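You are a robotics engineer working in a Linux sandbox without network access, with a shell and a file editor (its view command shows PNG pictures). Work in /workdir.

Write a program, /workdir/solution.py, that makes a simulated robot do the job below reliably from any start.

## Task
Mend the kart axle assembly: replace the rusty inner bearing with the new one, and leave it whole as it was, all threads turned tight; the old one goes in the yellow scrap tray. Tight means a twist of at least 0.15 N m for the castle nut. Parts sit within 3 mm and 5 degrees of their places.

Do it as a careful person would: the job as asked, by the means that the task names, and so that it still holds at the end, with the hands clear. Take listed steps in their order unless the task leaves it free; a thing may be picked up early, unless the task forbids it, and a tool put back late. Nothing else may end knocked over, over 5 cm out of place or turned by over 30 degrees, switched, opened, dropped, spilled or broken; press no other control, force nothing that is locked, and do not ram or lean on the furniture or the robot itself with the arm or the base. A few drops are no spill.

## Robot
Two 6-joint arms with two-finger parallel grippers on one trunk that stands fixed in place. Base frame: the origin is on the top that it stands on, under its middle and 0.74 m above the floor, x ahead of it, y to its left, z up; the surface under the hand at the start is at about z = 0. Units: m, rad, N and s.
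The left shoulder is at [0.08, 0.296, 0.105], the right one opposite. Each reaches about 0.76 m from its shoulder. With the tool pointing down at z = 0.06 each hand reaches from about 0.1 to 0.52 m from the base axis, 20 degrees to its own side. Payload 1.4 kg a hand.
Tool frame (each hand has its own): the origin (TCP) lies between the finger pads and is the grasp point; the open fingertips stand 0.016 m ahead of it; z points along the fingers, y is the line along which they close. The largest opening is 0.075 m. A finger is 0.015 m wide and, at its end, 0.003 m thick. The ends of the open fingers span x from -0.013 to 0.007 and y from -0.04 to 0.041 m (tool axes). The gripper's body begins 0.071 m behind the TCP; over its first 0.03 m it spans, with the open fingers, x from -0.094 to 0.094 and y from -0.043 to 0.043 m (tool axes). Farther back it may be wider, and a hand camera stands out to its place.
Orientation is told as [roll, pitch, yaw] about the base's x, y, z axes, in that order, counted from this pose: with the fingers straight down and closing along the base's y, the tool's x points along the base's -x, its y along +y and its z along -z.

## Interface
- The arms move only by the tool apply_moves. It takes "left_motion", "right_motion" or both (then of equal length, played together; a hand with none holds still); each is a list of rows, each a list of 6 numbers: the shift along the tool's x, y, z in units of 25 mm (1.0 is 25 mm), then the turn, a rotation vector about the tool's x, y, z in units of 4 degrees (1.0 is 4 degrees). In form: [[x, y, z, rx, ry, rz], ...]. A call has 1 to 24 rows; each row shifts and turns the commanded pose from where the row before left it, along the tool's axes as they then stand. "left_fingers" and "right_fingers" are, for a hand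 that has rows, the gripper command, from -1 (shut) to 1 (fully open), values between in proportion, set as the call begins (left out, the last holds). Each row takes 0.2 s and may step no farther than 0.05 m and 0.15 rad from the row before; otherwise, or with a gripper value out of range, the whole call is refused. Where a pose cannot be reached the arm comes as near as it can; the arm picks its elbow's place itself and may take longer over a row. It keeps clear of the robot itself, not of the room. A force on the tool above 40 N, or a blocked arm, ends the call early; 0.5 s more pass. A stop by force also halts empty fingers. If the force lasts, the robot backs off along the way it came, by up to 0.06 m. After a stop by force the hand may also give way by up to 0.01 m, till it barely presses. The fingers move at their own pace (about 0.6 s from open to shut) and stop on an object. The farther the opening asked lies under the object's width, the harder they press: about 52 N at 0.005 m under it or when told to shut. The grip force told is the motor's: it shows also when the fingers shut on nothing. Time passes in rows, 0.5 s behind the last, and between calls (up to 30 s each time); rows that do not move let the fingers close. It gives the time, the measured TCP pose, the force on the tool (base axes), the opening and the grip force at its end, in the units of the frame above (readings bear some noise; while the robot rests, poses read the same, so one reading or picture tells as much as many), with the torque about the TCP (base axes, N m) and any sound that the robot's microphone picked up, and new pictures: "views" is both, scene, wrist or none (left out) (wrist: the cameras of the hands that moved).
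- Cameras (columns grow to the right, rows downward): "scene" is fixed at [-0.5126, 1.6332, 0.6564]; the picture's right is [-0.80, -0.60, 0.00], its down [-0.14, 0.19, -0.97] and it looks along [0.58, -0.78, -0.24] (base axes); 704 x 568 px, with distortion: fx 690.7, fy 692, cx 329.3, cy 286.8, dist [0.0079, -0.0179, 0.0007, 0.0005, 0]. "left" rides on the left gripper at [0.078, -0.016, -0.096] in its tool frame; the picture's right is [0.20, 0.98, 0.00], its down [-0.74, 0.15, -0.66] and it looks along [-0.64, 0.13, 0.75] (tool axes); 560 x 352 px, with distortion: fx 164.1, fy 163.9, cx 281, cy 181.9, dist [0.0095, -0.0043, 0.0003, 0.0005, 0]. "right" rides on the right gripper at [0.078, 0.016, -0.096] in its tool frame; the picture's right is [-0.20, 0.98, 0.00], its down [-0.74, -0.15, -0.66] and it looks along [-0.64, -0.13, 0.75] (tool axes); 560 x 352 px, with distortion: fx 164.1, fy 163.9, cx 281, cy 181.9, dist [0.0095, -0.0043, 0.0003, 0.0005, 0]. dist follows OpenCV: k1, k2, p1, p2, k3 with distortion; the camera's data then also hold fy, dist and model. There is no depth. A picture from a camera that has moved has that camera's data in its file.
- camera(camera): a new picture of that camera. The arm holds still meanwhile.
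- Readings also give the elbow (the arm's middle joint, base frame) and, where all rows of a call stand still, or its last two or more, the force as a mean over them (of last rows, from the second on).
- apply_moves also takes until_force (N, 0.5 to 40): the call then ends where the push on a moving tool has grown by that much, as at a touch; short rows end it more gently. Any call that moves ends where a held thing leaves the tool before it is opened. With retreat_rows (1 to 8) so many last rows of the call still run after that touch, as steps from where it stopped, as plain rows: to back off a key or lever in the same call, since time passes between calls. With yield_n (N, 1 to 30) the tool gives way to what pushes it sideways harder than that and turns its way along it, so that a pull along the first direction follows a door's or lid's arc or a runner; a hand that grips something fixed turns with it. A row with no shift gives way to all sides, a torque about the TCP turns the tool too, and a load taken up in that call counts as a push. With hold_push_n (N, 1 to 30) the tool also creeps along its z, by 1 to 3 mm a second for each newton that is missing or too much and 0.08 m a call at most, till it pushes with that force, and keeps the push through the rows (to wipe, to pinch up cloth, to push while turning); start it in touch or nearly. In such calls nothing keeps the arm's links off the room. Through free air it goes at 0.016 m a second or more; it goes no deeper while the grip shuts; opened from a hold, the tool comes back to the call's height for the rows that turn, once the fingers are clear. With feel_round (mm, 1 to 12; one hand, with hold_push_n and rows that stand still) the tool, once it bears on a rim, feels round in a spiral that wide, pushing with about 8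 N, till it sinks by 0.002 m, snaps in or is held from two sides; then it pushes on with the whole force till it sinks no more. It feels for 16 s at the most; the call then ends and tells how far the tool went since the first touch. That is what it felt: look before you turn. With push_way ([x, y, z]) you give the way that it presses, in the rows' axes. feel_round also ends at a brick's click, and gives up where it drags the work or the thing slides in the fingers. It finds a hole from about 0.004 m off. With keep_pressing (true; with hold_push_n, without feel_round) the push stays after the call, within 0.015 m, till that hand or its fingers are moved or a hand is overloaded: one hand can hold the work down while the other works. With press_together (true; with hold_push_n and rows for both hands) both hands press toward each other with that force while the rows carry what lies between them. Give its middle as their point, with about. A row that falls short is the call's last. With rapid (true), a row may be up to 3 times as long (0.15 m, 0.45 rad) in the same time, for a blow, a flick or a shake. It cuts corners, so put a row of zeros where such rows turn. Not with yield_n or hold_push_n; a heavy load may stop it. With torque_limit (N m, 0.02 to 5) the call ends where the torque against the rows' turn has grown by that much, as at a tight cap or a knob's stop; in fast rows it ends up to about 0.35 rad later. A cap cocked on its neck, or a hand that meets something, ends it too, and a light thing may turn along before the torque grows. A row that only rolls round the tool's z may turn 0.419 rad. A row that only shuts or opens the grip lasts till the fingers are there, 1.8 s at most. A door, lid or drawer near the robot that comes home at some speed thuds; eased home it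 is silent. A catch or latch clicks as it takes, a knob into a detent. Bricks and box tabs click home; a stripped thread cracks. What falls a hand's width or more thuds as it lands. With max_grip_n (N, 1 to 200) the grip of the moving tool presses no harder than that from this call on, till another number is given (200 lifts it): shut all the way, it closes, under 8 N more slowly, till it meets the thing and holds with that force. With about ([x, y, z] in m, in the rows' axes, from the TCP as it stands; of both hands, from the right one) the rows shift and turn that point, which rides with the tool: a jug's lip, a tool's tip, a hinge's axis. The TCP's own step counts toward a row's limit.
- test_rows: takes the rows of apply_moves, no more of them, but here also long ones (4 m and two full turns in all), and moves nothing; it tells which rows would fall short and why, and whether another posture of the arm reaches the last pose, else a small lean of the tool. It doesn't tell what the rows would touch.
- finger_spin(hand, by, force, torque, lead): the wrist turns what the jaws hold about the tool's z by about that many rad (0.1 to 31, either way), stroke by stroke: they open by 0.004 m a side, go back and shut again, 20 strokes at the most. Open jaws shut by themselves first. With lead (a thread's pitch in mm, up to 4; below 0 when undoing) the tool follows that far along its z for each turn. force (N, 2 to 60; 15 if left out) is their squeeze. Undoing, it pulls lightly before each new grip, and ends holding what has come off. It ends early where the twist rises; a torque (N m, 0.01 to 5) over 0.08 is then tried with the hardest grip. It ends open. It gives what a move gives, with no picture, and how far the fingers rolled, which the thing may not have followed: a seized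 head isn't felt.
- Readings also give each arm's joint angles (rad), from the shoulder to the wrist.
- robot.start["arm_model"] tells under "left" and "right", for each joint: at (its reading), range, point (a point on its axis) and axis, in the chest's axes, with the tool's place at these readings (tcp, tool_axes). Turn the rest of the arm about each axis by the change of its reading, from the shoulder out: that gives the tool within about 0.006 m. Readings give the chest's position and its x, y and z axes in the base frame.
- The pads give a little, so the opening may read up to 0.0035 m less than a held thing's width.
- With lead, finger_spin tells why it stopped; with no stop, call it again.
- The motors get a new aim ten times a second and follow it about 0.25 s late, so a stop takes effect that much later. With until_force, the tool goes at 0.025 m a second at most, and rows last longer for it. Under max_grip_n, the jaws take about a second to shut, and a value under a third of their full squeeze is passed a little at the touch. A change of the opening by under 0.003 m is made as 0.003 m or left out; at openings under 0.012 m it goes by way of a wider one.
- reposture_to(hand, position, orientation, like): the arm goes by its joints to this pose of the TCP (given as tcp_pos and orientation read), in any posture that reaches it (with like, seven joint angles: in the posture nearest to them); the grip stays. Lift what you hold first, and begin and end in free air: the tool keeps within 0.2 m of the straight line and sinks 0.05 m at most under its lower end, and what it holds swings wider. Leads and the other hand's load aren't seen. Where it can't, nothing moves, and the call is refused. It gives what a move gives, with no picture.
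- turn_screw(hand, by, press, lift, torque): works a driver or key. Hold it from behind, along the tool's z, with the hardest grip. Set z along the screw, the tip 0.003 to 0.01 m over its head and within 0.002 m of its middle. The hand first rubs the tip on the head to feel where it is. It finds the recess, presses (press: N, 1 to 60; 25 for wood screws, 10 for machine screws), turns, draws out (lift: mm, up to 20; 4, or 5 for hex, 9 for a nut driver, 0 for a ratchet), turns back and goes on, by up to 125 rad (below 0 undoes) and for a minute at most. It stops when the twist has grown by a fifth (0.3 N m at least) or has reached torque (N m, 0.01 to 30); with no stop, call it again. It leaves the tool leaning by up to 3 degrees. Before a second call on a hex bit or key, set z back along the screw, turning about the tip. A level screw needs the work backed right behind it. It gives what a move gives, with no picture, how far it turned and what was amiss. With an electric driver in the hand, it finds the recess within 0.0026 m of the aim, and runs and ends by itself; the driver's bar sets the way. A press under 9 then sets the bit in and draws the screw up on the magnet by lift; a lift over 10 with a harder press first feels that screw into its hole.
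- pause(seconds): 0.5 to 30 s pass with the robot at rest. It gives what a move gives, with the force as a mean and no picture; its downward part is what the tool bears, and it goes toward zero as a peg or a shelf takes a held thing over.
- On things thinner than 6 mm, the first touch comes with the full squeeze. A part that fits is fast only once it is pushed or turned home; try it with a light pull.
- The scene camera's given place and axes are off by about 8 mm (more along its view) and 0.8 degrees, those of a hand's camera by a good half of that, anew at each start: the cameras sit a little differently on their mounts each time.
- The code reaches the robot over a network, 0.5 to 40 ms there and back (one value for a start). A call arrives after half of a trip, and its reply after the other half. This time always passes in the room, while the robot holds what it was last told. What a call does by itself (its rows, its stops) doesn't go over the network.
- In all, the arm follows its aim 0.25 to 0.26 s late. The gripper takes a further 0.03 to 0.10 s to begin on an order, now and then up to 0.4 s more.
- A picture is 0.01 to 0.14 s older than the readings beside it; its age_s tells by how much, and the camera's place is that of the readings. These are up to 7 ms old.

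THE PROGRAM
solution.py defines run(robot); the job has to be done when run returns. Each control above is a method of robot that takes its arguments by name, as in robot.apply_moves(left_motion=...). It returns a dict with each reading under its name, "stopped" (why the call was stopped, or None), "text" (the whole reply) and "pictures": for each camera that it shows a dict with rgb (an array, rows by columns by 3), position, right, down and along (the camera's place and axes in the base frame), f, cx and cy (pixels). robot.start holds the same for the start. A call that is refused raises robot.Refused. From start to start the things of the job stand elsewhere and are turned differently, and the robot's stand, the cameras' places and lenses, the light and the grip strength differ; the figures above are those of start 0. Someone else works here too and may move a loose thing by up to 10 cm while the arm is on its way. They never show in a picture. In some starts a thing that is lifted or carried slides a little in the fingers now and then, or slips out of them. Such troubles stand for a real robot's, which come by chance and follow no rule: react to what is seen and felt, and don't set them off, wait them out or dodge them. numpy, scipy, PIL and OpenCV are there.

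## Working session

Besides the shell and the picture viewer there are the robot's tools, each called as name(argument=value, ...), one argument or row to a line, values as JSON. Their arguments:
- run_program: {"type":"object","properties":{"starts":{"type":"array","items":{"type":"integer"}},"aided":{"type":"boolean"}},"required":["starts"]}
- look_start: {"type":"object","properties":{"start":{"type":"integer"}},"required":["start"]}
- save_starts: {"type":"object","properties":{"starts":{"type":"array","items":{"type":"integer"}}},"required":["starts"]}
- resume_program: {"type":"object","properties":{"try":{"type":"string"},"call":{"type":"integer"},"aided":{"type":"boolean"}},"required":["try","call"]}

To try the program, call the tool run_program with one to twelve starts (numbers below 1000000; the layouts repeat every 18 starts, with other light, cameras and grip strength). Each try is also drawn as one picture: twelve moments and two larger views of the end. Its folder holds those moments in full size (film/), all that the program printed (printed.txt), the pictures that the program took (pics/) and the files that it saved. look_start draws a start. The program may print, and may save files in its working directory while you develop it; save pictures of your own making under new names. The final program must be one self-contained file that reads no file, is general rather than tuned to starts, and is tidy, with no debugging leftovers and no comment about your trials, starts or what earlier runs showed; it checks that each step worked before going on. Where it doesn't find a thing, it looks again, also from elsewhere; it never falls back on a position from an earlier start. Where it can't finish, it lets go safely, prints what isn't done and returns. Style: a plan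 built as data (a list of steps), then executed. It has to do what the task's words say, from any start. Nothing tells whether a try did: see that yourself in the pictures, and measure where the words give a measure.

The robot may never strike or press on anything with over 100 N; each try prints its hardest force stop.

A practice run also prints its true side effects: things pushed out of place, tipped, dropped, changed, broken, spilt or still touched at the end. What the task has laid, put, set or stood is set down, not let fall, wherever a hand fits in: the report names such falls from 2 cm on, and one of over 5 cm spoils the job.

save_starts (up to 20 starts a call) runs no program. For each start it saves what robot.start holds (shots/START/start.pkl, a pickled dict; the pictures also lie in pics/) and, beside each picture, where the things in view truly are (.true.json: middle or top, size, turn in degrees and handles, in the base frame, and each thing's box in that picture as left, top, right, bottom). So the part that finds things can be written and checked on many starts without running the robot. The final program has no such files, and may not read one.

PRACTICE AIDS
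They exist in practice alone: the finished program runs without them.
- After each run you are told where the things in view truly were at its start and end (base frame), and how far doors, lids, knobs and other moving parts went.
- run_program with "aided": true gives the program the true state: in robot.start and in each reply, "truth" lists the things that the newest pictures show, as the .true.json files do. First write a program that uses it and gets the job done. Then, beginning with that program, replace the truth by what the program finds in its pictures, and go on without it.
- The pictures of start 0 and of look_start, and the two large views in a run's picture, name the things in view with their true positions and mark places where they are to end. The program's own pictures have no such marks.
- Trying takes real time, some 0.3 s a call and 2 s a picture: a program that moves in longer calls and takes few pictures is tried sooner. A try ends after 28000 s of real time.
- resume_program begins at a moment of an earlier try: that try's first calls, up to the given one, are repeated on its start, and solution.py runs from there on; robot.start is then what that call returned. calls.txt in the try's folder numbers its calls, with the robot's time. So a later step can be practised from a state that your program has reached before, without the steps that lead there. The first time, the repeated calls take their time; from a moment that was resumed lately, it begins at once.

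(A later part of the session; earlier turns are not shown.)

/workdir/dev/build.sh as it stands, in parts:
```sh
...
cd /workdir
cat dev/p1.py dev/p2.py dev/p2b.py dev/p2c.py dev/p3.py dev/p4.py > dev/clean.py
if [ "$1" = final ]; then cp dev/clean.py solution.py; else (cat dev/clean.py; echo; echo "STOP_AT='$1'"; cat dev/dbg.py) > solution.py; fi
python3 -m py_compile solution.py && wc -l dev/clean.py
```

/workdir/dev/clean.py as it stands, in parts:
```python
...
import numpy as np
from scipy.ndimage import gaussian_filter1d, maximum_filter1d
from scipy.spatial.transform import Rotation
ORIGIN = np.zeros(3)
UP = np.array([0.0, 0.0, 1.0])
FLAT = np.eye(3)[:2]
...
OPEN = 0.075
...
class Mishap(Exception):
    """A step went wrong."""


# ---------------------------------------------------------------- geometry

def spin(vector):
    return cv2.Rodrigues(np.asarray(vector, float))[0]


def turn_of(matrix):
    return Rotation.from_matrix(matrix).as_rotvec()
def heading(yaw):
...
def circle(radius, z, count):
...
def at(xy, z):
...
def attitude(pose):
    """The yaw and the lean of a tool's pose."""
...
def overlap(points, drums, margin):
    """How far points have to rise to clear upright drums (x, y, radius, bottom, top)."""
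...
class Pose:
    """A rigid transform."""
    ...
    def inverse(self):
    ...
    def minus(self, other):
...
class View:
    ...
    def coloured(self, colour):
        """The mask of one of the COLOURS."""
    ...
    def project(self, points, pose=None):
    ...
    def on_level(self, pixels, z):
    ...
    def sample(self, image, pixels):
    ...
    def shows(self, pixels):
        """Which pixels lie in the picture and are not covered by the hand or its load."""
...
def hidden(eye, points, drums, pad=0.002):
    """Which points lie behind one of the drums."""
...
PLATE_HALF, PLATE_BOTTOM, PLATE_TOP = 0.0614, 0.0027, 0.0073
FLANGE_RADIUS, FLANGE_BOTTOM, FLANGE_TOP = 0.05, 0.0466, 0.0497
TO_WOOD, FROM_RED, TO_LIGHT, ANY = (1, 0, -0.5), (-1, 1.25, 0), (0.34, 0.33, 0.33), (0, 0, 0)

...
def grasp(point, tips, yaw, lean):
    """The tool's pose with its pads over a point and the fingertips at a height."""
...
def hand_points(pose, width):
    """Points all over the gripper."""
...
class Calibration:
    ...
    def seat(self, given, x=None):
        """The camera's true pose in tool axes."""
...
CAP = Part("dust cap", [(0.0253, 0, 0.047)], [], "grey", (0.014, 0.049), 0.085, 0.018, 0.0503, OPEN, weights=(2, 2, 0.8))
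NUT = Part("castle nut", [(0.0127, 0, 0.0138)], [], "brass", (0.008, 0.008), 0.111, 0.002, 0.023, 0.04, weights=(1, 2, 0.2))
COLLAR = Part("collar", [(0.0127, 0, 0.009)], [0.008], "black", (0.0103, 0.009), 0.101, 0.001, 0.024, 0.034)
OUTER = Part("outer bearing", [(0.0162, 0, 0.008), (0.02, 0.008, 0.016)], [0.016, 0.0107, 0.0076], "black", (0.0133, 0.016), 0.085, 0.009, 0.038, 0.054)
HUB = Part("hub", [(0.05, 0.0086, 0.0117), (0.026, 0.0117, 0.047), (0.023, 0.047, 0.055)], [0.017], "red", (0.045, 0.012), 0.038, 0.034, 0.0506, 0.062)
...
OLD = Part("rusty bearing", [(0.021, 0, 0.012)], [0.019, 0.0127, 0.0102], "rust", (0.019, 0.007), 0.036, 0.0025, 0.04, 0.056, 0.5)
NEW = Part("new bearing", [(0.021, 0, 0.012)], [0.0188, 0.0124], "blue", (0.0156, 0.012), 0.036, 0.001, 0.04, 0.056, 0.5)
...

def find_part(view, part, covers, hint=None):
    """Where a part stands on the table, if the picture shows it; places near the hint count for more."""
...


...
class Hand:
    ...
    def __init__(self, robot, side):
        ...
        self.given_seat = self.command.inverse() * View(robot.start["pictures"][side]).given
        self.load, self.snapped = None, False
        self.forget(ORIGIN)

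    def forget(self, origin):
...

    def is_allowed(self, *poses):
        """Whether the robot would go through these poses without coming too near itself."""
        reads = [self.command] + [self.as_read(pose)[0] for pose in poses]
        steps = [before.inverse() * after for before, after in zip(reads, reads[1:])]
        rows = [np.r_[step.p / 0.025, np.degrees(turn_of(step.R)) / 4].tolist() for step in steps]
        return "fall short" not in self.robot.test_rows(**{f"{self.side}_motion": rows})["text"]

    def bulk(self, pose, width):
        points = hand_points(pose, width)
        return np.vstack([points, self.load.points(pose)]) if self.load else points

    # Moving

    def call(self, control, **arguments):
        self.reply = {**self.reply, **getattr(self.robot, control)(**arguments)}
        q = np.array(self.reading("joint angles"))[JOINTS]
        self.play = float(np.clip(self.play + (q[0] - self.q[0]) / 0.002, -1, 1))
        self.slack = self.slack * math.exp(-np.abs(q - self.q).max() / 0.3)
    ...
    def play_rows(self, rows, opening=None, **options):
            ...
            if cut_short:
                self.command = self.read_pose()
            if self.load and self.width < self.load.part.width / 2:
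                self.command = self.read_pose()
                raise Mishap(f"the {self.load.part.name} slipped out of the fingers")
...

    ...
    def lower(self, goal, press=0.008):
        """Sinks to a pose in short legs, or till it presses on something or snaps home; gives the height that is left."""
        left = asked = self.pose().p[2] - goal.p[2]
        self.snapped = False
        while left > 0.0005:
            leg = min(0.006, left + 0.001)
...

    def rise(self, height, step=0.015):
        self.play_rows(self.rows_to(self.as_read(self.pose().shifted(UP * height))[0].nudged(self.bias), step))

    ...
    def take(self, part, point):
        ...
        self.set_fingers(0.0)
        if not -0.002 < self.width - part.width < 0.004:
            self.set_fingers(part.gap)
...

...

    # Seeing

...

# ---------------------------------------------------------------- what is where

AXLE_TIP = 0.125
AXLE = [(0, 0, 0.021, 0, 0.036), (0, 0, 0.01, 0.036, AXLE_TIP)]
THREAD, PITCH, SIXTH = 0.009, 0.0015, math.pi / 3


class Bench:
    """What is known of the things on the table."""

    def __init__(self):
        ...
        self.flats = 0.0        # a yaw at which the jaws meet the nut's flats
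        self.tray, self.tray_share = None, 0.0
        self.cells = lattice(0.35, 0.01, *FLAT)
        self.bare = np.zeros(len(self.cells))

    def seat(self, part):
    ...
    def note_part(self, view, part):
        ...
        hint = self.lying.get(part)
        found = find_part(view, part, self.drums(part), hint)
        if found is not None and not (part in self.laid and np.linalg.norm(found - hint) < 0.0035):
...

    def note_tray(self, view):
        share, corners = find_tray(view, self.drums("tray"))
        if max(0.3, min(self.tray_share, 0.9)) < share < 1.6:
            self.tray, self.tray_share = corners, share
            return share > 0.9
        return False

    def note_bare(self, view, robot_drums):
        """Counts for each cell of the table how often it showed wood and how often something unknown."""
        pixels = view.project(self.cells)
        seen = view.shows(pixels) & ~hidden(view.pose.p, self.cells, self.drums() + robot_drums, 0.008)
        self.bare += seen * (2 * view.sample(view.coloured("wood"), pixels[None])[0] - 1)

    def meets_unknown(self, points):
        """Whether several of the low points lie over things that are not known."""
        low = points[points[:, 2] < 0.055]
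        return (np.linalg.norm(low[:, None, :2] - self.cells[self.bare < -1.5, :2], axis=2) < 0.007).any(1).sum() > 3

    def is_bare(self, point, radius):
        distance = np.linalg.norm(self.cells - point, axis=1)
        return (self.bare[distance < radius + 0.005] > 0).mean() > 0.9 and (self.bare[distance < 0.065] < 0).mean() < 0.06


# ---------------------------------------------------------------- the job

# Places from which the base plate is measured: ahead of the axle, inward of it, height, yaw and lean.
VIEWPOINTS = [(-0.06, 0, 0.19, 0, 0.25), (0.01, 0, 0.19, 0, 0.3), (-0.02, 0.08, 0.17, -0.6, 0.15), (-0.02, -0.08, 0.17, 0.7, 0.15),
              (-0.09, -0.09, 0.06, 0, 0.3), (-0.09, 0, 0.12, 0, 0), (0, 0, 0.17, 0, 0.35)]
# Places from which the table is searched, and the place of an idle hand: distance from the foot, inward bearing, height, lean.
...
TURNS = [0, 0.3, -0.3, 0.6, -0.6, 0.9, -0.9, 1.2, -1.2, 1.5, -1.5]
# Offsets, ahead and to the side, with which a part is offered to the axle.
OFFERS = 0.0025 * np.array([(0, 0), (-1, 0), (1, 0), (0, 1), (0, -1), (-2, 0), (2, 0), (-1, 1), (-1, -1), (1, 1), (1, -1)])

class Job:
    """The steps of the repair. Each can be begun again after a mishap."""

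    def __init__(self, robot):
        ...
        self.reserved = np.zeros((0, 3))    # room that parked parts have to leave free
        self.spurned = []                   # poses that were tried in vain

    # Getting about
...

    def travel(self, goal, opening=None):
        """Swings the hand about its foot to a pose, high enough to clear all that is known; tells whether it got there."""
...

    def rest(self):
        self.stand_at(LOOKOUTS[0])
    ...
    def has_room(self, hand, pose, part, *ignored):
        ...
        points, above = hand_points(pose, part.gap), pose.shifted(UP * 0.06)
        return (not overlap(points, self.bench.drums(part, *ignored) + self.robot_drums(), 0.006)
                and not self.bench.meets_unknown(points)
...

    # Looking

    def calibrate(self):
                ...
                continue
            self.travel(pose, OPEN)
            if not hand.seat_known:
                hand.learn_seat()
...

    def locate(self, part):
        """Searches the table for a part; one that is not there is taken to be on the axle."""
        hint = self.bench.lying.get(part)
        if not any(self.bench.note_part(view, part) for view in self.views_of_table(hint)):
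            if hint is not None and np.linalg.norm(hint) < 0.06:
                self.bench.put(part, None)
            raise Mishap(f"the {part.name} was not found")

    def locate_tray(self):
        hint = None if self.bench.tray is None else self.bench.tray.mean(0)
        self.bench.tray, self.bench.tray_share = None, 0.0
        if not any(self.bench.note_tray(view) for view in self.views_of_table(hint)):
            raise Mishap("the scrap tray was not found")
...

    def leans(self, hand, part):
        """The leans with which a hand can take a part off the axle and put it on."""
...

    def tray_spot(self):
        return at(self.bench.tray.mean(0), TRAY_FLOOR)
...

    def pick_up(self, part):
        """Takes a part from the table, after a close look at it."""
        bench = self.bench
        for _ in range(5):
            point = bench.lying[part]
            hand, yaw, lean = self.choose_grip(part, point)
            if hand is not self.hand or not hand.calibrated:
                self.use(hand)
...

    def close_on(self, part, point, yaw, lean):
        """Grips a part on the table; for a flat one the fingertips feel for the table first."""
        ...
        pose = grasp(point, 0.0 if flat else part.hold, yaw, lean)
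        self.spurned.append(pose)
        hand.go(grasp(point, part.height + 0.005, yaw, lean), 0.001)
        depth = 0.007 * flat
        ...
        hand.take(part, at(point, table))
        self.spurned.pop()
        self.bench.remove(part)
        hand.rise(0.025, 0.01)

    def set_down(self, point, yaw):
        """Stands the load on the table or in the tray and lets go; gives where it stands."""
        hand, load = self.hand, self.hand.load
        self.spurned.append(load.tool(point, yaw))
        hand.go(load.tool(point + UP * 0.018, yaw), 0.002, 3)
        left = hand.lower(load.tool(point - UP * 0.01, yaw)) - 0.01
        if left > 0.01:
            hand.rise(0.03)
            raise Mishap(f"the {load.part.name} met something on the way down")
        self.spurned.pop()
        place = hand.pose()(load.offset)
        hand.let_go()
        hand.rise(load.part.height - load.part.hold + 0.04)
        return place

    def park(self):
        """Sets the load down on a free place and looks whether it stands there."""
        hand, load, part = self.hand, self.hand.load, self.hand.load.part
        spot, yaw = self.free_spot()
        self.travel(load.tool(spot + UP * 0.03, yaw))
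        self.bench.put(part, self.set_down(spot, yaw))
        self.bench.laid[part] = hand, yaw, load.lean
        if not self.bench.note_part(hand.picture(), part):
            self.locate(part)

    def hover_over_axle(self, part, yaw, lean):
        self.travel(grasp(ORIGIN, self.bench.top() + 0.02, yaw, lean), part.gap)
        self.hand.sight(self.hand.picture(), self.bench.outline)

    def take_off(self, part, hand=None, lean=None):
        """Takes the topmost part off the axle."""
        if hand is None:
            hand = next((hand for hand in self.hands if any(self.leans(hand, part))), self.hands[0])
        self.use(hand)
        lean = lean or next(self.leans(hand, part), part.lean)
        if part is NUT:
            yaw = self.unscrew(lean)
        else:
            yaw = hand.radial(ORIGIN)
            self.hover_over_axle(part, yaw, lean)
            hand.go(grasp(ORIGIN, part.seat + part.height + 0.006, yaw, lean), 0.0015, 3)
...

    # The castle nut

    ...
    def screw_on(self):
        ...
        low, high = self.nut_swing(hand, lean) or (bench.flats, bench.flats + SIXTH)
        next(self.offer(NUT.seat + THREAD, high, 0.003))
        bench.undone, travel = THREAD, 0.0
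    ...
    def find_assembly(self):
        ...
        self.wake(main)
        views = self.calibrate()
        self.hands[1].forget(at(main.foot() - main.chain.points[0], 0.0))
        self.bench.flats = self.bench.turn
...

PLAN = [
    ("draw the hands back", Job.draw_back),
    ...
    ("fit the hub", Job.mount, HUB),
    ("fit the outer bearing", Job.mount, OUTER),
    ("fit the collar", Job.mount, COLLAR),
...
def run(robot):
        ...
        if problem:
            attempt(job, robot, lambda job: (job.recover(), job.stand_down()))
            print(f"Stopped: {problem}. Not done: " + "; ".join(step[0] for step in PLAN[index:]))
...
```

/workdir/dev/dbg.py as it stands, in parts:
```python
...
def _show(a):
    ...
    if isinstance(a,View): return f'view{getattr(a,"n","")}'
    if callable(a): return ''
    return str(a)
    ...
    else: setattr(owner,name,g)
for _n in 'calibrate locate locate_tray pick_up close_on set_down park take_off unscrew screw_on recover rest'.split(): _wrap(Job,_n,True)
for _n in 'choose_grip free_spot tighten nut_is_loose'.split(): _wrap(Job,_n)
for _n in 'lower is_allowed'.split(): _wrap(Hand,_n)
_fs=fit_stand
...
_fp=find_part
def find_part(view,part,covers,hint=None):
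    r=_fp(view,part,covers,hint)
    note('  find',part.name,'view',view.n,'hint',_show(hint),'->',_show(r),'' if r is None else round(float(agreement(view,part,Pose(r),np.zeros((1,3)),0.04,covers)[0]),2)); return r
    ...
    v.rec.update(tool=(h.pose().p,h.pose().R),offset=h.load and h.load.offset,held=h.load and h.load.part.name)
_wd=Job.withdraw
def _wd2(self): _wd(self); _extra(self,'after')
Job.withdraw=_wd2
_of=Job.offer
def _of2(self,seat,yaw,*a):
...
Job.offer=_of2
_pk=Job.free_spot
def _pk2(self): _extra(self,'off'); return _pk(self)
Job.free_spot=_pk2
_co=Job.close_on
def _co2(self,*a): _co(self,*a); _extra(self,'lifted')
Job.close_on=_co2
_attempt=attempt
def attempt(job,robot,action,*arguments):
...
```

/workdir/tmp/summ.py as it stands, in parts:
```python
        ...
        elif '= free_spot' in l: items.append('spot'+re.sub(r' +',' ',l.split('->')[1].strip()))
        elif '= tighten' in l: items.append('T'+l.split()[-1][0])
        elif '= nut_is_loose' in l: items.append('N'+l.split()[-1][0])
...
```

```bash
cd /workdir && cp -r dev dev_v1 && python3 - <<'EOF'
import re
def sub(path, pairs):
    s=open(path).read()
    for a,b in pairs:
        assert s.count(a)==1,(path,a,s.count(a))
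        s=s.replace(a,b)
    open(path,'w').write(s)
def between(path,a,b):
    s=open(path).read(); i=s.index(a); j=s.index(b,i) if b else len(s); return s[i:j]

sub('dev/p1.py',[("from scipy.ndimage import gaussian_filter1d, maximum_filter1d","from scipy.ndimage import binary_opening, distance_transform_edt, gaussian_filter1d, maximum_filter1d"),
('''    """A step went wrong."""
''','''    """A step went wrong."""


class Lost(Mishap):
    """A part is gone from the place where it was last known to be."""

    def __init__(self, part, place):
        super().__init__(f"the {part.name} is lost")
        self.part, self.place = part, place
''')])
sub('dev/p2b.py',[("0.085, 0.009, 0.038, 0.054)","0.085, 0.0105, 0.038, 0.054)")])

sub('dev/p2c.py',[(between('dev/p2c.py','def find_part',None),'''def colour_share(view, part, pose):
    return view.sample(view.coloured(part.colour), view.project(pose(circle(*part.patch, 24)))[None]).mean()


def find_part(view, part, covers, solids, hint=None):
    """Where a part stands on the table, outside tall solids, if the picture shows it; places near the hint count for more."""
    best, found = 0.5, None
    for guess in candidates(view, part, 0.0, covers) + ([] if hint is None else [hint]):
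        pose, score = fit_part(view, part, Pose(guess), 0.012, FLAT, covers)
        if hint is not None:
            score += 0.1 - np.linalg.norm(pose.p - hint)
        if score > best and colour_share(view, part, pose) > 0.2 and overlap(pose.p[None], solids, 0.02) < 0.1:
            best, found = score, pose.p
    return found


def shows_on_axle(view, part):
    shaft = [] if part in (NUT, CAP) else [(0, 0, 0.006, OLD.seat, AXLE_TIP)]
    pose, score = fit_part(view, part, Pose(UP * part.seat), 0.002, FLAT, shaft)
    return score + colour_share(view, part, pose) > 0.9


def find_studs(views, covers):
    """The bearing of the hub's four studs, which show against its red flange."""
    points = np.vstack([circle(STUD_CIRCLE, FLANGE_TOP + z, 720) for z in (0.004, 0.009, 0.014)])
    pale = seen = 0
    for view in views:
        pixels = view.project(points)
        backed = np.linalg.norm(view.on_level(pixels, FLANGE_TOP)[:, :2], axis=1) < FLANGE_RADIUS - 0.002
        clear = backed & view.shows(pixels) & ~hidden(view.pose.p, points, [drum for drum in covers if drum[2] < STUD_CIRCLE])
        pale += ((1 - view.sample(view.coloured("red"), pixels[None])[0]) * clear).reshape(-1, 180).sum(0)
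        seen += clear.reshape(-1, 180).sum(0)
    return gaussian_filter1d(pale / np.maximum(seen, 1), 10, mode="wrap").argmax() * math.tau / 720


def find_tray(view, covers):
    """The share of the yellow tray that the picture shows, and the corners of that piece."""
    inside = True
    for z in (0.002, TRAY_TOP):
        points, mask = from_above(view, "yellow", z, covers)
        mask = np.uint8((mask > 0.5) & (np.linalg.norm(points, axis=2) < 0.45))
        count, labels, stats, _ = cv2.connectedComponentsWithStats(cv2.morphologyEx(mask, cv2.MORPH_CLOSE, np.ones((5, 5))))
        if count < 2:
            return 0.0, None
        patch = np.uint8(labels == 1 + stats[1:, cv2.CC_STAT_AREA].argmax())
        inside &= cv2.fillConvexPoly(patch, cv2.convexHull(cv2.findNonZero(patch)), 1) > 0
    if not inside.any():
        return 0.0, None
    corners = cv2.boxPoints(cv2.minAreaRect(np.float32(points[inside][:, :2])))
    return inside.sum() * CELL ** 2 / TRAY_AREA, np.c_[corners, np.zeros(4)]
''')])
sub('dev/p2.py',[("FLANGE_RADIUS, FLANGE_BOTTOM, FLANGE_TOP = 0.05, 0.0466, 0.0497\n","FLANGE_RADIUS, FLANGE_BOTTOM, FLANGE_TOP, STUD_CIRCLE = 0.05, 0.0466, 0.0497, 0.037\nAXLE_TIP, THREAD, PITCH = 0.125, 0.009, 0.0015\nAXLE = [(0, 0, 0.021, 0, 0.036), (0, 0, 0.01, 0.036, AXLE_TIP)]\n")])

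sub('dev/p3.py',[
("        self.load, self.snapped = None, False\n","        self.load, self.snapped = None, False\n        self.spurned = []   # poses that were tried in vain\n"),
(between('dev/p3.py','    def is_allowed','    def bulk'),'''    def is_allowed(self, *poses):
        """Whether the robot would go through these poses without coming too near itself; a refusal is kept in mind."""
        reads = [self.command] + [self.as_read(pose)[0] for pose in poses]
        steps = [before.inverse() * after for before, after in zip(reads, reads[1:])]
        rows = [np.r_[step.p / 0.025, np.degrees(turn_of(step.R)) / 4].tolist() for step in steps]
        refused = "fall short" in self.robot.test_rows(**{f"{self.side}_motion": rows})["text"]
        if refused:
            self.spurned.append(poses[-1])
        return not refused

    def has_spurned(self, pose):
        return any(np.abs(pose.minus(tried) * [1, 1, 1, 0.1, 0.1, 0.1]).max() < 0.008 for tried in self.spurned)

    def load_place(self):
        return self.pose()(self.load.offset)

'''),
('''                self.command = self.read_pose()
                raise Mishap(f"the {self.load.part.name} slipped out of the fingers")
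''','''                self.command, place = self.read_pose(), self.load_place()
                raise Lost(self.let_go(), place)
'''),
("        left = asked = self.pose().p[2] - goal.p[2]\n        self.snapped = False\n","        left = asked = self.pose().p[2] - goal.p[2]\n"),
("    def rise(self, height",'''    def feel_round(self, point, yaw):
        """Presses the load lightly on what has stopped it at a point and slides it in a spiral; tells whether it sank."""
        for turns in np.arange(1, 73).reshape(3, 24) / 8:
            self.move(*(self.load.tool(point + heading(math.tau * turn) * (0.003 + 0.0011 * turn) - UP * 0.005, yaw) for turn in turns))
            place = self.load_place()
            if place[2] < point[2] - 0.002:
                break
        self.move(self.load.tool(place, yaw))
        return place[2] < point[2] - 0.002

    def rise(self, height'''),
(between('dev/p3.py','        if not -0.002 < self.width','    # Seeing'),'''        excess = self.width - part.width
        if not -0.002 < excess < 0.004:
            self.set_fingers(part.gap)
            raise Lost(part, point) if excess < 0 else Mishap(f"the fingers did not close on the {part.name}")
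        self.load = Load(part, self.pose().inverse()(point) * [1, 0, 1], attitude(self.pose())[1])

    def let_go(self):
        part, self.load = self.load.part, None
        self.set_fingers(part.gap)
        return part

'''),
])

P='dev/p4.py'
sub(P,[
(between(P,'AXLE_TIP = 0.125','class Bench'),''),
("# ---------------------------------------------------------------- what is where\n\n","# ---------------------------------------------------------------- what is where\n\nTABLE = lattice(0.35, 0.01, *FLAT)\n\n\n"),
("        self.tray, self.tray_share = None, 0.0\n        self.cells = lattice(0.35, 0.01, *FLAT)\n        self.bare = np.zeros(len(self.cells))\n",
 "        self.studs = 0.0        # the bearing of the hub's studs as they were found\n        self.tray, self.tray_share = None, 0.0\n        self.bare = np.zeros(len(TABLE))    # how much more often each cell showed wood than something unknown\n        self.heaps = []         # the unknown things, as thin drums\n"),
("find_part(view, part, self.drums(part), hint)","find_part(view, part, self.drums(part, \"tray\") if part is OLD else self.drums(part), AXLE + self.heaps, hint)"),
(between(P,'    def note_tray','# ---------------------------------------------------------------- the job'),'''    def note_tray(self, view):
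        """Looks for the tray in a picture; tells whether it was seen well."""
        share, corners = find_tray(view, self.drums("tray", OLD))
        if max(0.3, min(self.tray_share, 0.7)) < share < 1.2:
            self.tray, self.tray_share = corners, share
            return share > 0.7
        return False

    def note_unknown(self, views, robot_drums):
        """Maps what is neither wood nor a known thing, and takes it to be heaps with steep sides."""
        self.bare = np.zeros(len(TABLE))
        for view in views:
            pixels = view.project(TABLE)
            seen = view.shows(pixels) & ~hidden(view.pose.p, TABLE, self.drums() + robot_drums, 0.008)
            self.bare += seen * (2 * view.sample(view.coloured("wood"), pixels[None])[0] - 1)
        unknown = binary_opening((self.bare < -1.5).reshape(math.isqrt(len(TABLE)), -1), np.ones((2, 2)))
        depths = distance_transform_edt(unknown, 0.01).ravel()
        self.heaps = [(*cell[:2], 0.002, 0, min(0.015 + 2.5 * depth, 0.27)) for cell, depth in zip(TABLE, depths) if depth]

    def is_bare(self, point, radius):
        distance = np.linalg.norm(TABLE - point, axis=1)
        return (self.bare[distance < radius + 0.005] > 0).mean() > 0.9 and (self.bare[distance < 0.065] < 0).mean() < 0.06

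    def is_in_tray(self, part):
        return part in self.lying and cv2.pointPolygonTest(np.float32(self.tray[:, :2]), tuple(self.lying[part][:2]), True) > 0.01


'''),
(between(P,'# Offsets, ahead and to the side','\n\nclass Job'),'# Leans with which a part is merely shifted on the table.\nANY_LEANS = [0.3, 0.0, 0.55]\nSIXTH = math.pi / 3\n'),
("        self.spurned = []                   # poses that were tried in vain\n","        self.survey = []                    # the first pictures of the table\n"),
(between(P,'    def travel','    def rest'),'''    def swing(self, goal, opening=None):
        """Swings the hand about its foot toward a pose, high enough to clear all that is known."""
        hand, drums = self.hand, np.array(self.bench.drums() + self.bench.heaps)
        start, end = hand.polar(hand.pose()), hand.polar(goal)
        way = np.linspace(start, end, 2 + int(np.linalg.norm((end - start) * [1, 0.33, 1, 0.16, 0.16]) / 0.02))
        width = max(hand.width, opening or 0.0)
        heights = [stop[2] + overlap(hand.bulk(hand.posed(*stop), width), drums, 0.015) for stop in way]
        highs = maximum_filter1d(heights, 3)
        way[:, 2] = np.minimum(np.maximum.accumulate(highs), np.maximum.accumulate(highs[::-1])[::-1])
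        poses = [hand.posed(*stop) for stop in way] + [Pose(at(goal.p, heights[-1]), goal.R)]
        hand.bias, hand.snapped = np.r_[UP * np.clip(-hand.lag(), 0.0, 0.012), 0, 0, 0], False
        hand.move(*map(hand.stretched, poses), opening=opening)

    def travel(self, goal, opening=None):
        self.swing(goal, opening)
        if math.hypot(*goal.minus(self.hand.pose())[:2]) > 0.03:
            raise Mishap("the arm was stopped on its way")

    def stand_at(self, place):
        distance, inward, z, lean = place
        self.swing(self.hand.posed(distance, inward * self.hand.inward, z, 0.0, lean), OPEN)

'''),
(between(P,'        return (not overlap(points, self.bench.drums(part','    # Looking'),'''        return (not overlap(points, self.bench.drums(part, *ignored) + self.robot_drums() + self.bench.heaps, 0.006)
                and not hand.has_spurned(pose) and hand.reaches(pose, above)
                and (hand is not self.hand or hand.is_allowed(above, pose)))

'''),
("            self.travel(pose, OPEN)\n","            self.swing(pose, OPEN)\n"),
(between(P,'    def locate(self','    def locate_tray'),'''    def locate(self, part):
        """Searches the table for a part; one that was lost at the axle and is not there has stayed on the axle."""
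        hint = self.bench.lying.get(part)
        if any(self.bench.note_part(view, part) for view in self.views_of_table(hint)):
            return
        if hint is None:
            raise Mishap(f"the {part.name} was not found")
        if np.linalg.norm(hint) > 0.04:
            raise Lost(part, hint)
        self.bench.put(part, None)

'''),
(between(P,'    def leans(self','    def tray_spot'),'''    def axle_leans(self, part):
        """For each hand that can take a part off the axle and put it on, the leans with which it can."""
        leans = {}
        for hand, lean in product(self.hands, part.lean + np.arange(0, 0.65 - part.lean, 0.1)):
            poses = [grasp(ORIGIN, z + part.hold, hand.radial(ORIGIN), lean) for z in (part.seat, AXLE_TIP + 0.03)]
            if self.nut_swing(hand, lean) if part is NUT else hand.reaches(*poses):
                leans.setdefault(hand, []).append(lean)
        return leans or {self.hands[0]: [part.lean]}

    def choose_grip(self, part, point, leans, *ignored):
        """A hand, a yaw and one of that hand's leans with room at a point of the table, if there are any."""
        grips = [grip for grip in [self.bench.laid.get(part)] if grip and grip[0] in leans]
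        for hand in leans:
            grips += [(hand, hand.radial(point) + turn, lean) for turn, lean in product(TURNS, leans[hand])]
        for hand, yaw, lean in grips:
            if self.has_room(hand, grasp(point, point[2] + part.hold, yaw, lean), part, *ignored):
                return hand, yaw, lean
        return None

'''),
(between(P,'    def pick_up','    def close_on('),'''    def pick_up(self, part, leans):
        """Takes a part from the table; where the given leans have no room, it or a neighbour is shifted first."""
        lying = self.bench.lying
        for _ in range(3):
            if self.lift(part, leans):
                return
            nearest = sorted(lying, key=lambda other: np.linalg.norm(lying[other] - lying[part]))[:3]
            shifted = next((other for other in nearest if self.lift(other, dict.fromkeys(self.hands, ANY_LEANS))), None)
            if shifted is None:
                break
            self.park()
            self.bench.laid.pop(shifted, None)
        for hand in self.hands:
            hand.spurned.clear()
        raise Mishap(f"no hand has room for the {part.name}")

    def lift(self, part, leans):
        """Lifts a part after a close look at it, or a second look from elsewhere; tells whether there was room."""
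        bench, confirmed = self.bench, False
        for _ in range(8):
            point = bench.lying[part]
            grip = self.choose_grip(part, point, leans)
            if grip is None:
                return False
            hand, yaw, lean = grip
            if hand is not self.hand or not hand.calibrated:
                self.use(hand)
                continue
            hand.spurned.append(grasp(point, part.hold, yaw, lean))
            self.travel(grasp(point, part.height + 0.04, yaw, lean), part.gap)
            seen = bench.note_part(hand.picture(), part)
            if (seen or confirmed) and np.linalg.norm(bench.lying[part] - point) < 0.006:
                self.close_on(part, bench.lying[part], yaw, lean)
                hand.spurned.pop()
                return True
            hand.spurned.pop()
            if not seen:
                self.locate(part)
                confirmed = np.linalg.norm(bench.lying[part] - point) < 0.006
        raise Mishap(f"the {part.name} could not be approached")

'''),
("        self.spurned.append(pose)\n        hand.go(grasp(point, part.height","        hand.go(grasp(point, part.height"),
("        self.spurned.pop()\n        self.bench.remove(part)","        self.bench.remove(part)"),
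(between(P,'    def set_down','    # The castle nut'),'''    def set_down(self, point, yaw):
        """Stands the load on the table or in the tray, lets go and looks whether it stands there."""
        hand, load, part = self.hand, self.hand.load, self.hand.load.part
        hand.spurned.append(load.tool(point, yaw))
        self.travel(load.tool(point + UP * 0.035, yaw))
        hand.go(load.tool(point + UP * 0.022, yaw), 0.002, 3)
        if hand.lower(load.tool(point - UP * 0.01, yaw)) > 0.024:
            raise Mishap(f"the {part.name} met something on the way down")
        hand.spurned.pop()
        self.bench.put(part, hand.load_place())
        self.bench.laid[part] = hand, yaw, load.lean
        hand.let_go()
        hand.rise(part.height - part.hold + 0.04)
        if not self.bench.note_part(hand.picture(), part):
            raise Lost(part, point)

    def park(self):
        self.set_down(*self.free_spot())

    def hover_over_axle(self, part, yaw, lean):
        self.travel(grasp(ORIGIN, self.bench.top() + 0.02, yaw, lean), part.gap)
        return self.sight()

    def sight(self):
        view = self.hand.picture()
        self.hand.sight(view, self.bench.outline)
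        return view

    def use_for_axle(self, leans):
        """Makes the first of these hands the working one; gives its best lean."""
        self.use(next(iter(leans)))
        return leans[self.hand][0]

    def take_off(self, part, leans):
        """Takes the topmost part off the axle."""
        lean = self.use_for_axle(leans)
        hand, yaw = self.hand, self.hand.radial(ORIGIN)
        if part is NUT:
            yaw = self.unscrew(lean)
        else:
            self.hover_over_axle(part, yaw, lean)
            self.grip_on_axle(part, yaw, lean)
        self.bench.remove(part)
        clear = hand.load.tool(UP * (self.bench.top() + 0.022), yaw)
        hand.bias[2] = 0.0
        hand.move(clear, step=0.007)
        if clear.p[2] - hand.pose().p[2] > 0.02:
            hand.move(hand.pose())
            self.bench.put(hand.let_go(), None)
            raise Mishap(f"the {part.name} does not come off")

    def grip_on_axle(self, part, yaw, lean):
        """Grips the topmost part; for the thin collar the fingertips feel for the bearing under it first."""
        hand, depth = self.hand, 0.007 * (part is COLLAR)
        pose = grasp(ORIGIN, part.seat + part.hold, yaw, lean)
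        hand.go(grasp(ORIGIN, part.seat + part.height + 0.006, yaw, lean), 0.0015, 3)
        left = hand.lower(pose.shifted(-UP * depth)) - depth
        if left > 0.004:
            raise Mishap(f"the fingers met something above the {part.name}")
        hand.trim(pose.shifted(UP * (left if depth else max(left, 0.0))), 0.0007, 4)
        hand.take(part, self.bench.seat(part) + UP * (left + part.hold) * bool(depth))

    def offer(self, seat, yaw, slack=0.004):
        """Lowers the load over the axle to a seat, feeling round wherever it is stopped short; gives its offset there."""
        hand, load, offset = self.hand, self.hand.load, ORIGIN
        self.travel(load.tool(UP * (self.bench.top() + 0.018), yaw))
        hand.go(load.tool(UP * (self.bench.top() + 0.006), yaw), 0.0008, 5)
        for _ in range(4):
            left = hand.lower(load.tool(offset + UP * (seat - 0.006), yaw)) - 0.006
            if left < slack:
                return offset
            if not hand.feel_round(offset + UP * (seat + left), yaw):
                break
            offset = at(hand.load_place(), 0.0)
        hand.move(load.tool(UP * (self.bench.top() + 0.022), yaw), step=0.007)
        raise Mishap(f"the {load.part.name} does not go on")

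    def withdraw(self):
        self.hand.rise(self.bench.top() + 0.04 - self.hand.pose().p[2])

    def leave_on_axle(self, part):
        """Takes the open hand away and looks whether the part has stayed."""
        self.bench.put(part, None)
        self.withdraw()
        if not shows_on_axle(self.sight(), part):
            self.bench.put(part, ORIGIN)
            self.locate(part)
        if part not in self.bench.mounted:
            raise Mishap(f"the {part.name} did not stay on the axle")

'''),
("        next(self.offer(NUT.seat + THREAD, high, 0.003))","        self.offer(NUT.seat + THREAD, high, 0.0025)"),
(between(P,'        views = self.calibrate()\n        self.hands[1]','PLAN = ['),'''        self.survey = self.calibrate()
        self.hands[1].forget(at(main.foot() - main.chain.points[0], 0.0))
        self.bench.flats = self.bench.turn
        self.bench.studs = find_studs(self.survey, self.bench.drums())

    def find_supplies(self):
        """Finds the new bearing and the tray, and keeps the hands' room at both free of parked parts."""
        bench = self.bench
        for view in self.survey:
            bench.note_tray(view)
        any(bench.note_part(view, NEW) for view in self.survey)
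        bench.note_unknown(self.survey, self.robot_drums())
        if NEW not in bench.lying:
            self.locate(NEW)
        if bench.tray is None:
            self.locate_tray()
        bench.note_unknown(self.survey, self.robot_drums())
        self.use(self.hands[0])
        for part, point, ignored in ((NEW, bench.lying[NEW], ()), (OLD, self.tray_spot(), ("tray",))):
            grip = self.choose_grip(part, point, self.axle_leans(part), *bench.mounted, *ignored)
            if grip:
                self.reserved = np.vstack([self.reserved, hand_points(grasp(point, point[2], *grip[1:]), part.gap)])

    def fetch(self, part, leans=None):
        """Gets a part into a hand, with a fresh grip."""
        if self.hand.load:
            self.park()
        take = self.take_off if part in self.bench.mounted else self.pick_up
        take(part, leans or self.axle_leans(part))

    def set_aside(self, part):
        if part in self.bench.mounted:
            self.fetch(part)
        if self.hand.load:
            self.park()

    def scrap(self, part):
        bench = self.bench
        if not bench.is_in_tray(part):
            leans = self.axle_leans(part)
            grip = self.choose_grip(part, self.tray_spot(), leans, "tray")
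            self.fetch(part, grip and {grip[0]: [lean for lean in leans[grip[0]] if lean >= grip[2]]})
            self.carry_to_tray()
        if not bench.is_in_tray(part):
            raise Mishap(f"the {part.name} is not in the tray")
        bench.remove(part)

    def carry_to_tray(self):
        """Takes a fresh look at the tray and stands the load in its middle."""
        hand = self.hand
        for back in (0.05, 0.09, 0.02):
            spot = self.tray_spot()
            self.travel(hand.load.tool(spot - back * heading(hand.radial(spot)) + UP * 0.08, hand.radial(spot)))
            if self.bench.note_tray(hand.picture()):
                return self.set_down(self.tray_spot(), hand.radial(self.tray_spot()))
        self.park()
        self.locate_tray()
        raise Mishap("the scrap tray was not where it had been")

    def mount(self, part):
        self.fetch(part)
        self.offer(part.seat, self.hand.radial(ORIGIN))
        self.leave_on_axle(self.hand.let_go())

    def align(self, part):
        """Turns the hub on the axle till its studs stand as they did."""
        lean = self.use_for_axle(self.axle_leans(part))
        hand, yaw = self.hand, self.hand.radial(ORIGIN)
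        for tolerance in np.radians([1.8, 2.5, 3, 4]):
            studs = find_studs([self.hover_over_axle(part, yaw, lean)], self.bench.drums())
            error = math.remainder(self.bench.studs - studs, math.pi / 2)
            if abs(error) < tolerance:
                return
            self.grip_on_axle(part, yaw - error / 2, lean)
            hand.go(Pose(ORIGIN, spin(UP * error)) * hand.pose(), 0.001, 3)
            hand.let_go()
            self.withdraw()
        raise Mishap("the hub does not stand as it did")

    def screw(self, part):
        self.fetch(part)
        self.screw_on()
        self.leave_on_axle(part)

    def press(self, part):
        self.fetch(part)
        hand, yaw = self.hand, self.hand.radial(ORIGIN)
        offset = self.offer(part.seat, yaw)
        if not hand.snapped:
            hand.lower(hand.load.tool(offset + UP * (part.seat - 0.006), yaw), 0.032)
        if not hand.snapped:
            raise Mishap(f"the {part.name} does not snap home")
        self.leave_on_axle(hand.let_go())

    def lift_clear(self):
        hand = self.hand
        if hand.load and hand.load.part in self.bench.mounted:
            hand.let_go()
        point = hand.pose().p
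        if math.hypot(*point[:2]) < 0.03:
            self.withdraw()
        elif point[2] < 0.12:
            hand.rise(0.04)

    def recover(self, problem):
        """Lifts the hand clear after a mishap, and searches for a part that is lost."""
        if self.hand:
            self.lift_clear()
        if isinstance(problem, Lost):
            self.bench.put(problem.part, problem.place)
            self.locate(problem.part)

    def stand_down(self):
        """Sets down what is still held and takes the hand away."""
        if self.hand:
            self.lift_clear()
            if self.hand.load:
                self.park()
            self.rest()


'''),
('''    ("fit the outer bearing"''','''    ("turn the hub as it was", Job.align, HUB),\n    ("fit the outer bearing"'''),
("    for _ in range(5):\n        try:\n            if problem:\n                job.recover()","    for _ in range(6):\n        try:\n            if problem:\n                job.recover(problem)"),
("attempt(job, robot, lambda job: (job.recover(), job.stand_down()))","attempt(job, robot, Job.stand_down)"),
])

sub('dev/dbg.py',[
("'calibrate locate locate_tray pick_up close_on set_down park take_off unscrew screw_on recover rest'","'calibrate locate locate_tray pick_up lift close_on set_down park take_off unscrew screw_on recover rest leave_on_axle align'"),
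("'lower is_allowed'","'lower is_allowed feel_round'"),
("def find_part(view,part,covers,hint=None):\n    r=_fp(view,part,covers,hint)","def find_part(view,part,covers,solids,hint=None):\n    r=_fp(view,part,covers,solids,hint)"),
("_wd=Job.withdraw\ndef _wd2(self): _wd(self); _extra(self,'after')\nJob.withdraw=_wd2\n","""_soa=shows_on_axle
def shows_on_axle(view,part):
    pose,s=fit_part(view,part,Pose(UP*part.seat),0.002,FLAT,[] if part in (NUT,CAP) else [(0,0,0.006,OLD.seat,AXLE_TIP)]); note('* on%.2f'%(s+colour_share(view,part,pose))); return _soa(view,part)
_fst=find_studs
def find_studs(*a):
    r=_fst(*a); note('* studs%.1f'%math.degrees(r)); return r
"""),
("_pk=Job.free_spot\ndef _pk2(self): _extra(self,'off'); return _pk(self)\nJob.free_spot=_pk2\n_co=Job.close_on\ndef _co2(self,*a): _co(self,*a); _extra(self,'lifted')\nJob.close_on=_co2\n",""),
("    if callable(a): return ''","    if isinstance(a,dict): return ''.join(h.side[0] for h in a)\n    if callable(a): return ''"),
])
sub('tmp/summ.py',[("        elif '= tighten' in l","        elif '= feel_round' in l: items.append('R'+l.split()[-1][0])\n        elif '= tighten' in l")])
EOF
dev/build.sh "" && python3 -m pyflakes dev/clean.py 2>&1 | head
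```

```text
1637 dev/clean.py
python3.13: No module named pyflakes
```

```bash
cd /workdir && cat > tmp/h9.py <<'EOF'
import glob,os,sys; exec(open('tmp/lib.py').read())
runs=sorted((os.path.basename(p) for p in glob.glob('runs/019_*')),key=lambda r:int(r.split('start')[1]))
for run in runs:
    V=load(run); cal=[v for v in V if v.tag=='calibrate' and v.n<33][3:]
    out=['studs %.1f'%(math.degrees(find_studs(cal,cal[0].drums))-45)]
    seen=False
    for v in V:
        T=truths(v)
        if OLD in T and T[OLD][0][2]<0.006 and not (v.tag.startswith(('pick','held','after','screw','recover/x'))):
            covers=[d for d in v.drums if abs(d[2]-0.04)>1e-6]
            p=find_part(v,OLD,covers,AXLE,at(T[OLD][0],0)+[0.002,0.001,0])
            out.append(f'{v.tag[:8]}:'+('none' if p is None else f'{np.round((p-T[OLD][0])[:2]*1000)} {agreement(v,OLD,Pose(p),np.zeros((1,3)),0.04,covers)[0]:.2f} c{colour_share(v,OLD,Pose(p)):.2f}'))
    print(run[4:],*out[:6]); CACHE.clear()
EOF
python3 tmp/h9.py
```

```text
start0 studs 0.0 :[6. 8.] 0.88 c0.77
start3 studs 0.0 :[-2.  1.] 0.90 c0.59
start5 studs 0.0 :[ 7. -0.] 0.92 c0.54 recover/:[6. 7.] 0.88 c0.73 park/off:[5. 6.] 0.88 c0.70 park:[11.  2.] 0.91 c0.54 recover/:[5. 6.] 0.88 c0.68
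start7 studs 0.0 :[2. 6.] 0.86 c0.79
start8 studs 0.0 :[5. 0.] 0.86 c0.56 recover/:[2. 8.] 0.87 c0.73 park/off:[2. 8.] 0.88 c0.79 park:none
start9 studs 0.0 :[ 5. -1.] 0.92 c0.48
start10 studs 0.0 :[6. 7.] 0.90 c0.58
start12 studs -0.5 :[ 7. -2.] 0.92 c0.62
start13 studs 0.0 :[ 4. -1.] 0.91 c0.55
start15 studs 0.0 :[ 3. -3.] 0.93 c0.54 recover/:[4. 5.] 0.88 c0.66 park/off:[3. 5.] 0.87 c0.65 park:[8. 0.] 0.91 c0.56
start16 studs 0.0 :[3. 4.] 0.89 c0.65 recover/:none recover/:none
start17 studs 0.0 :[ 5. -0.] 0.92 c0.51
```

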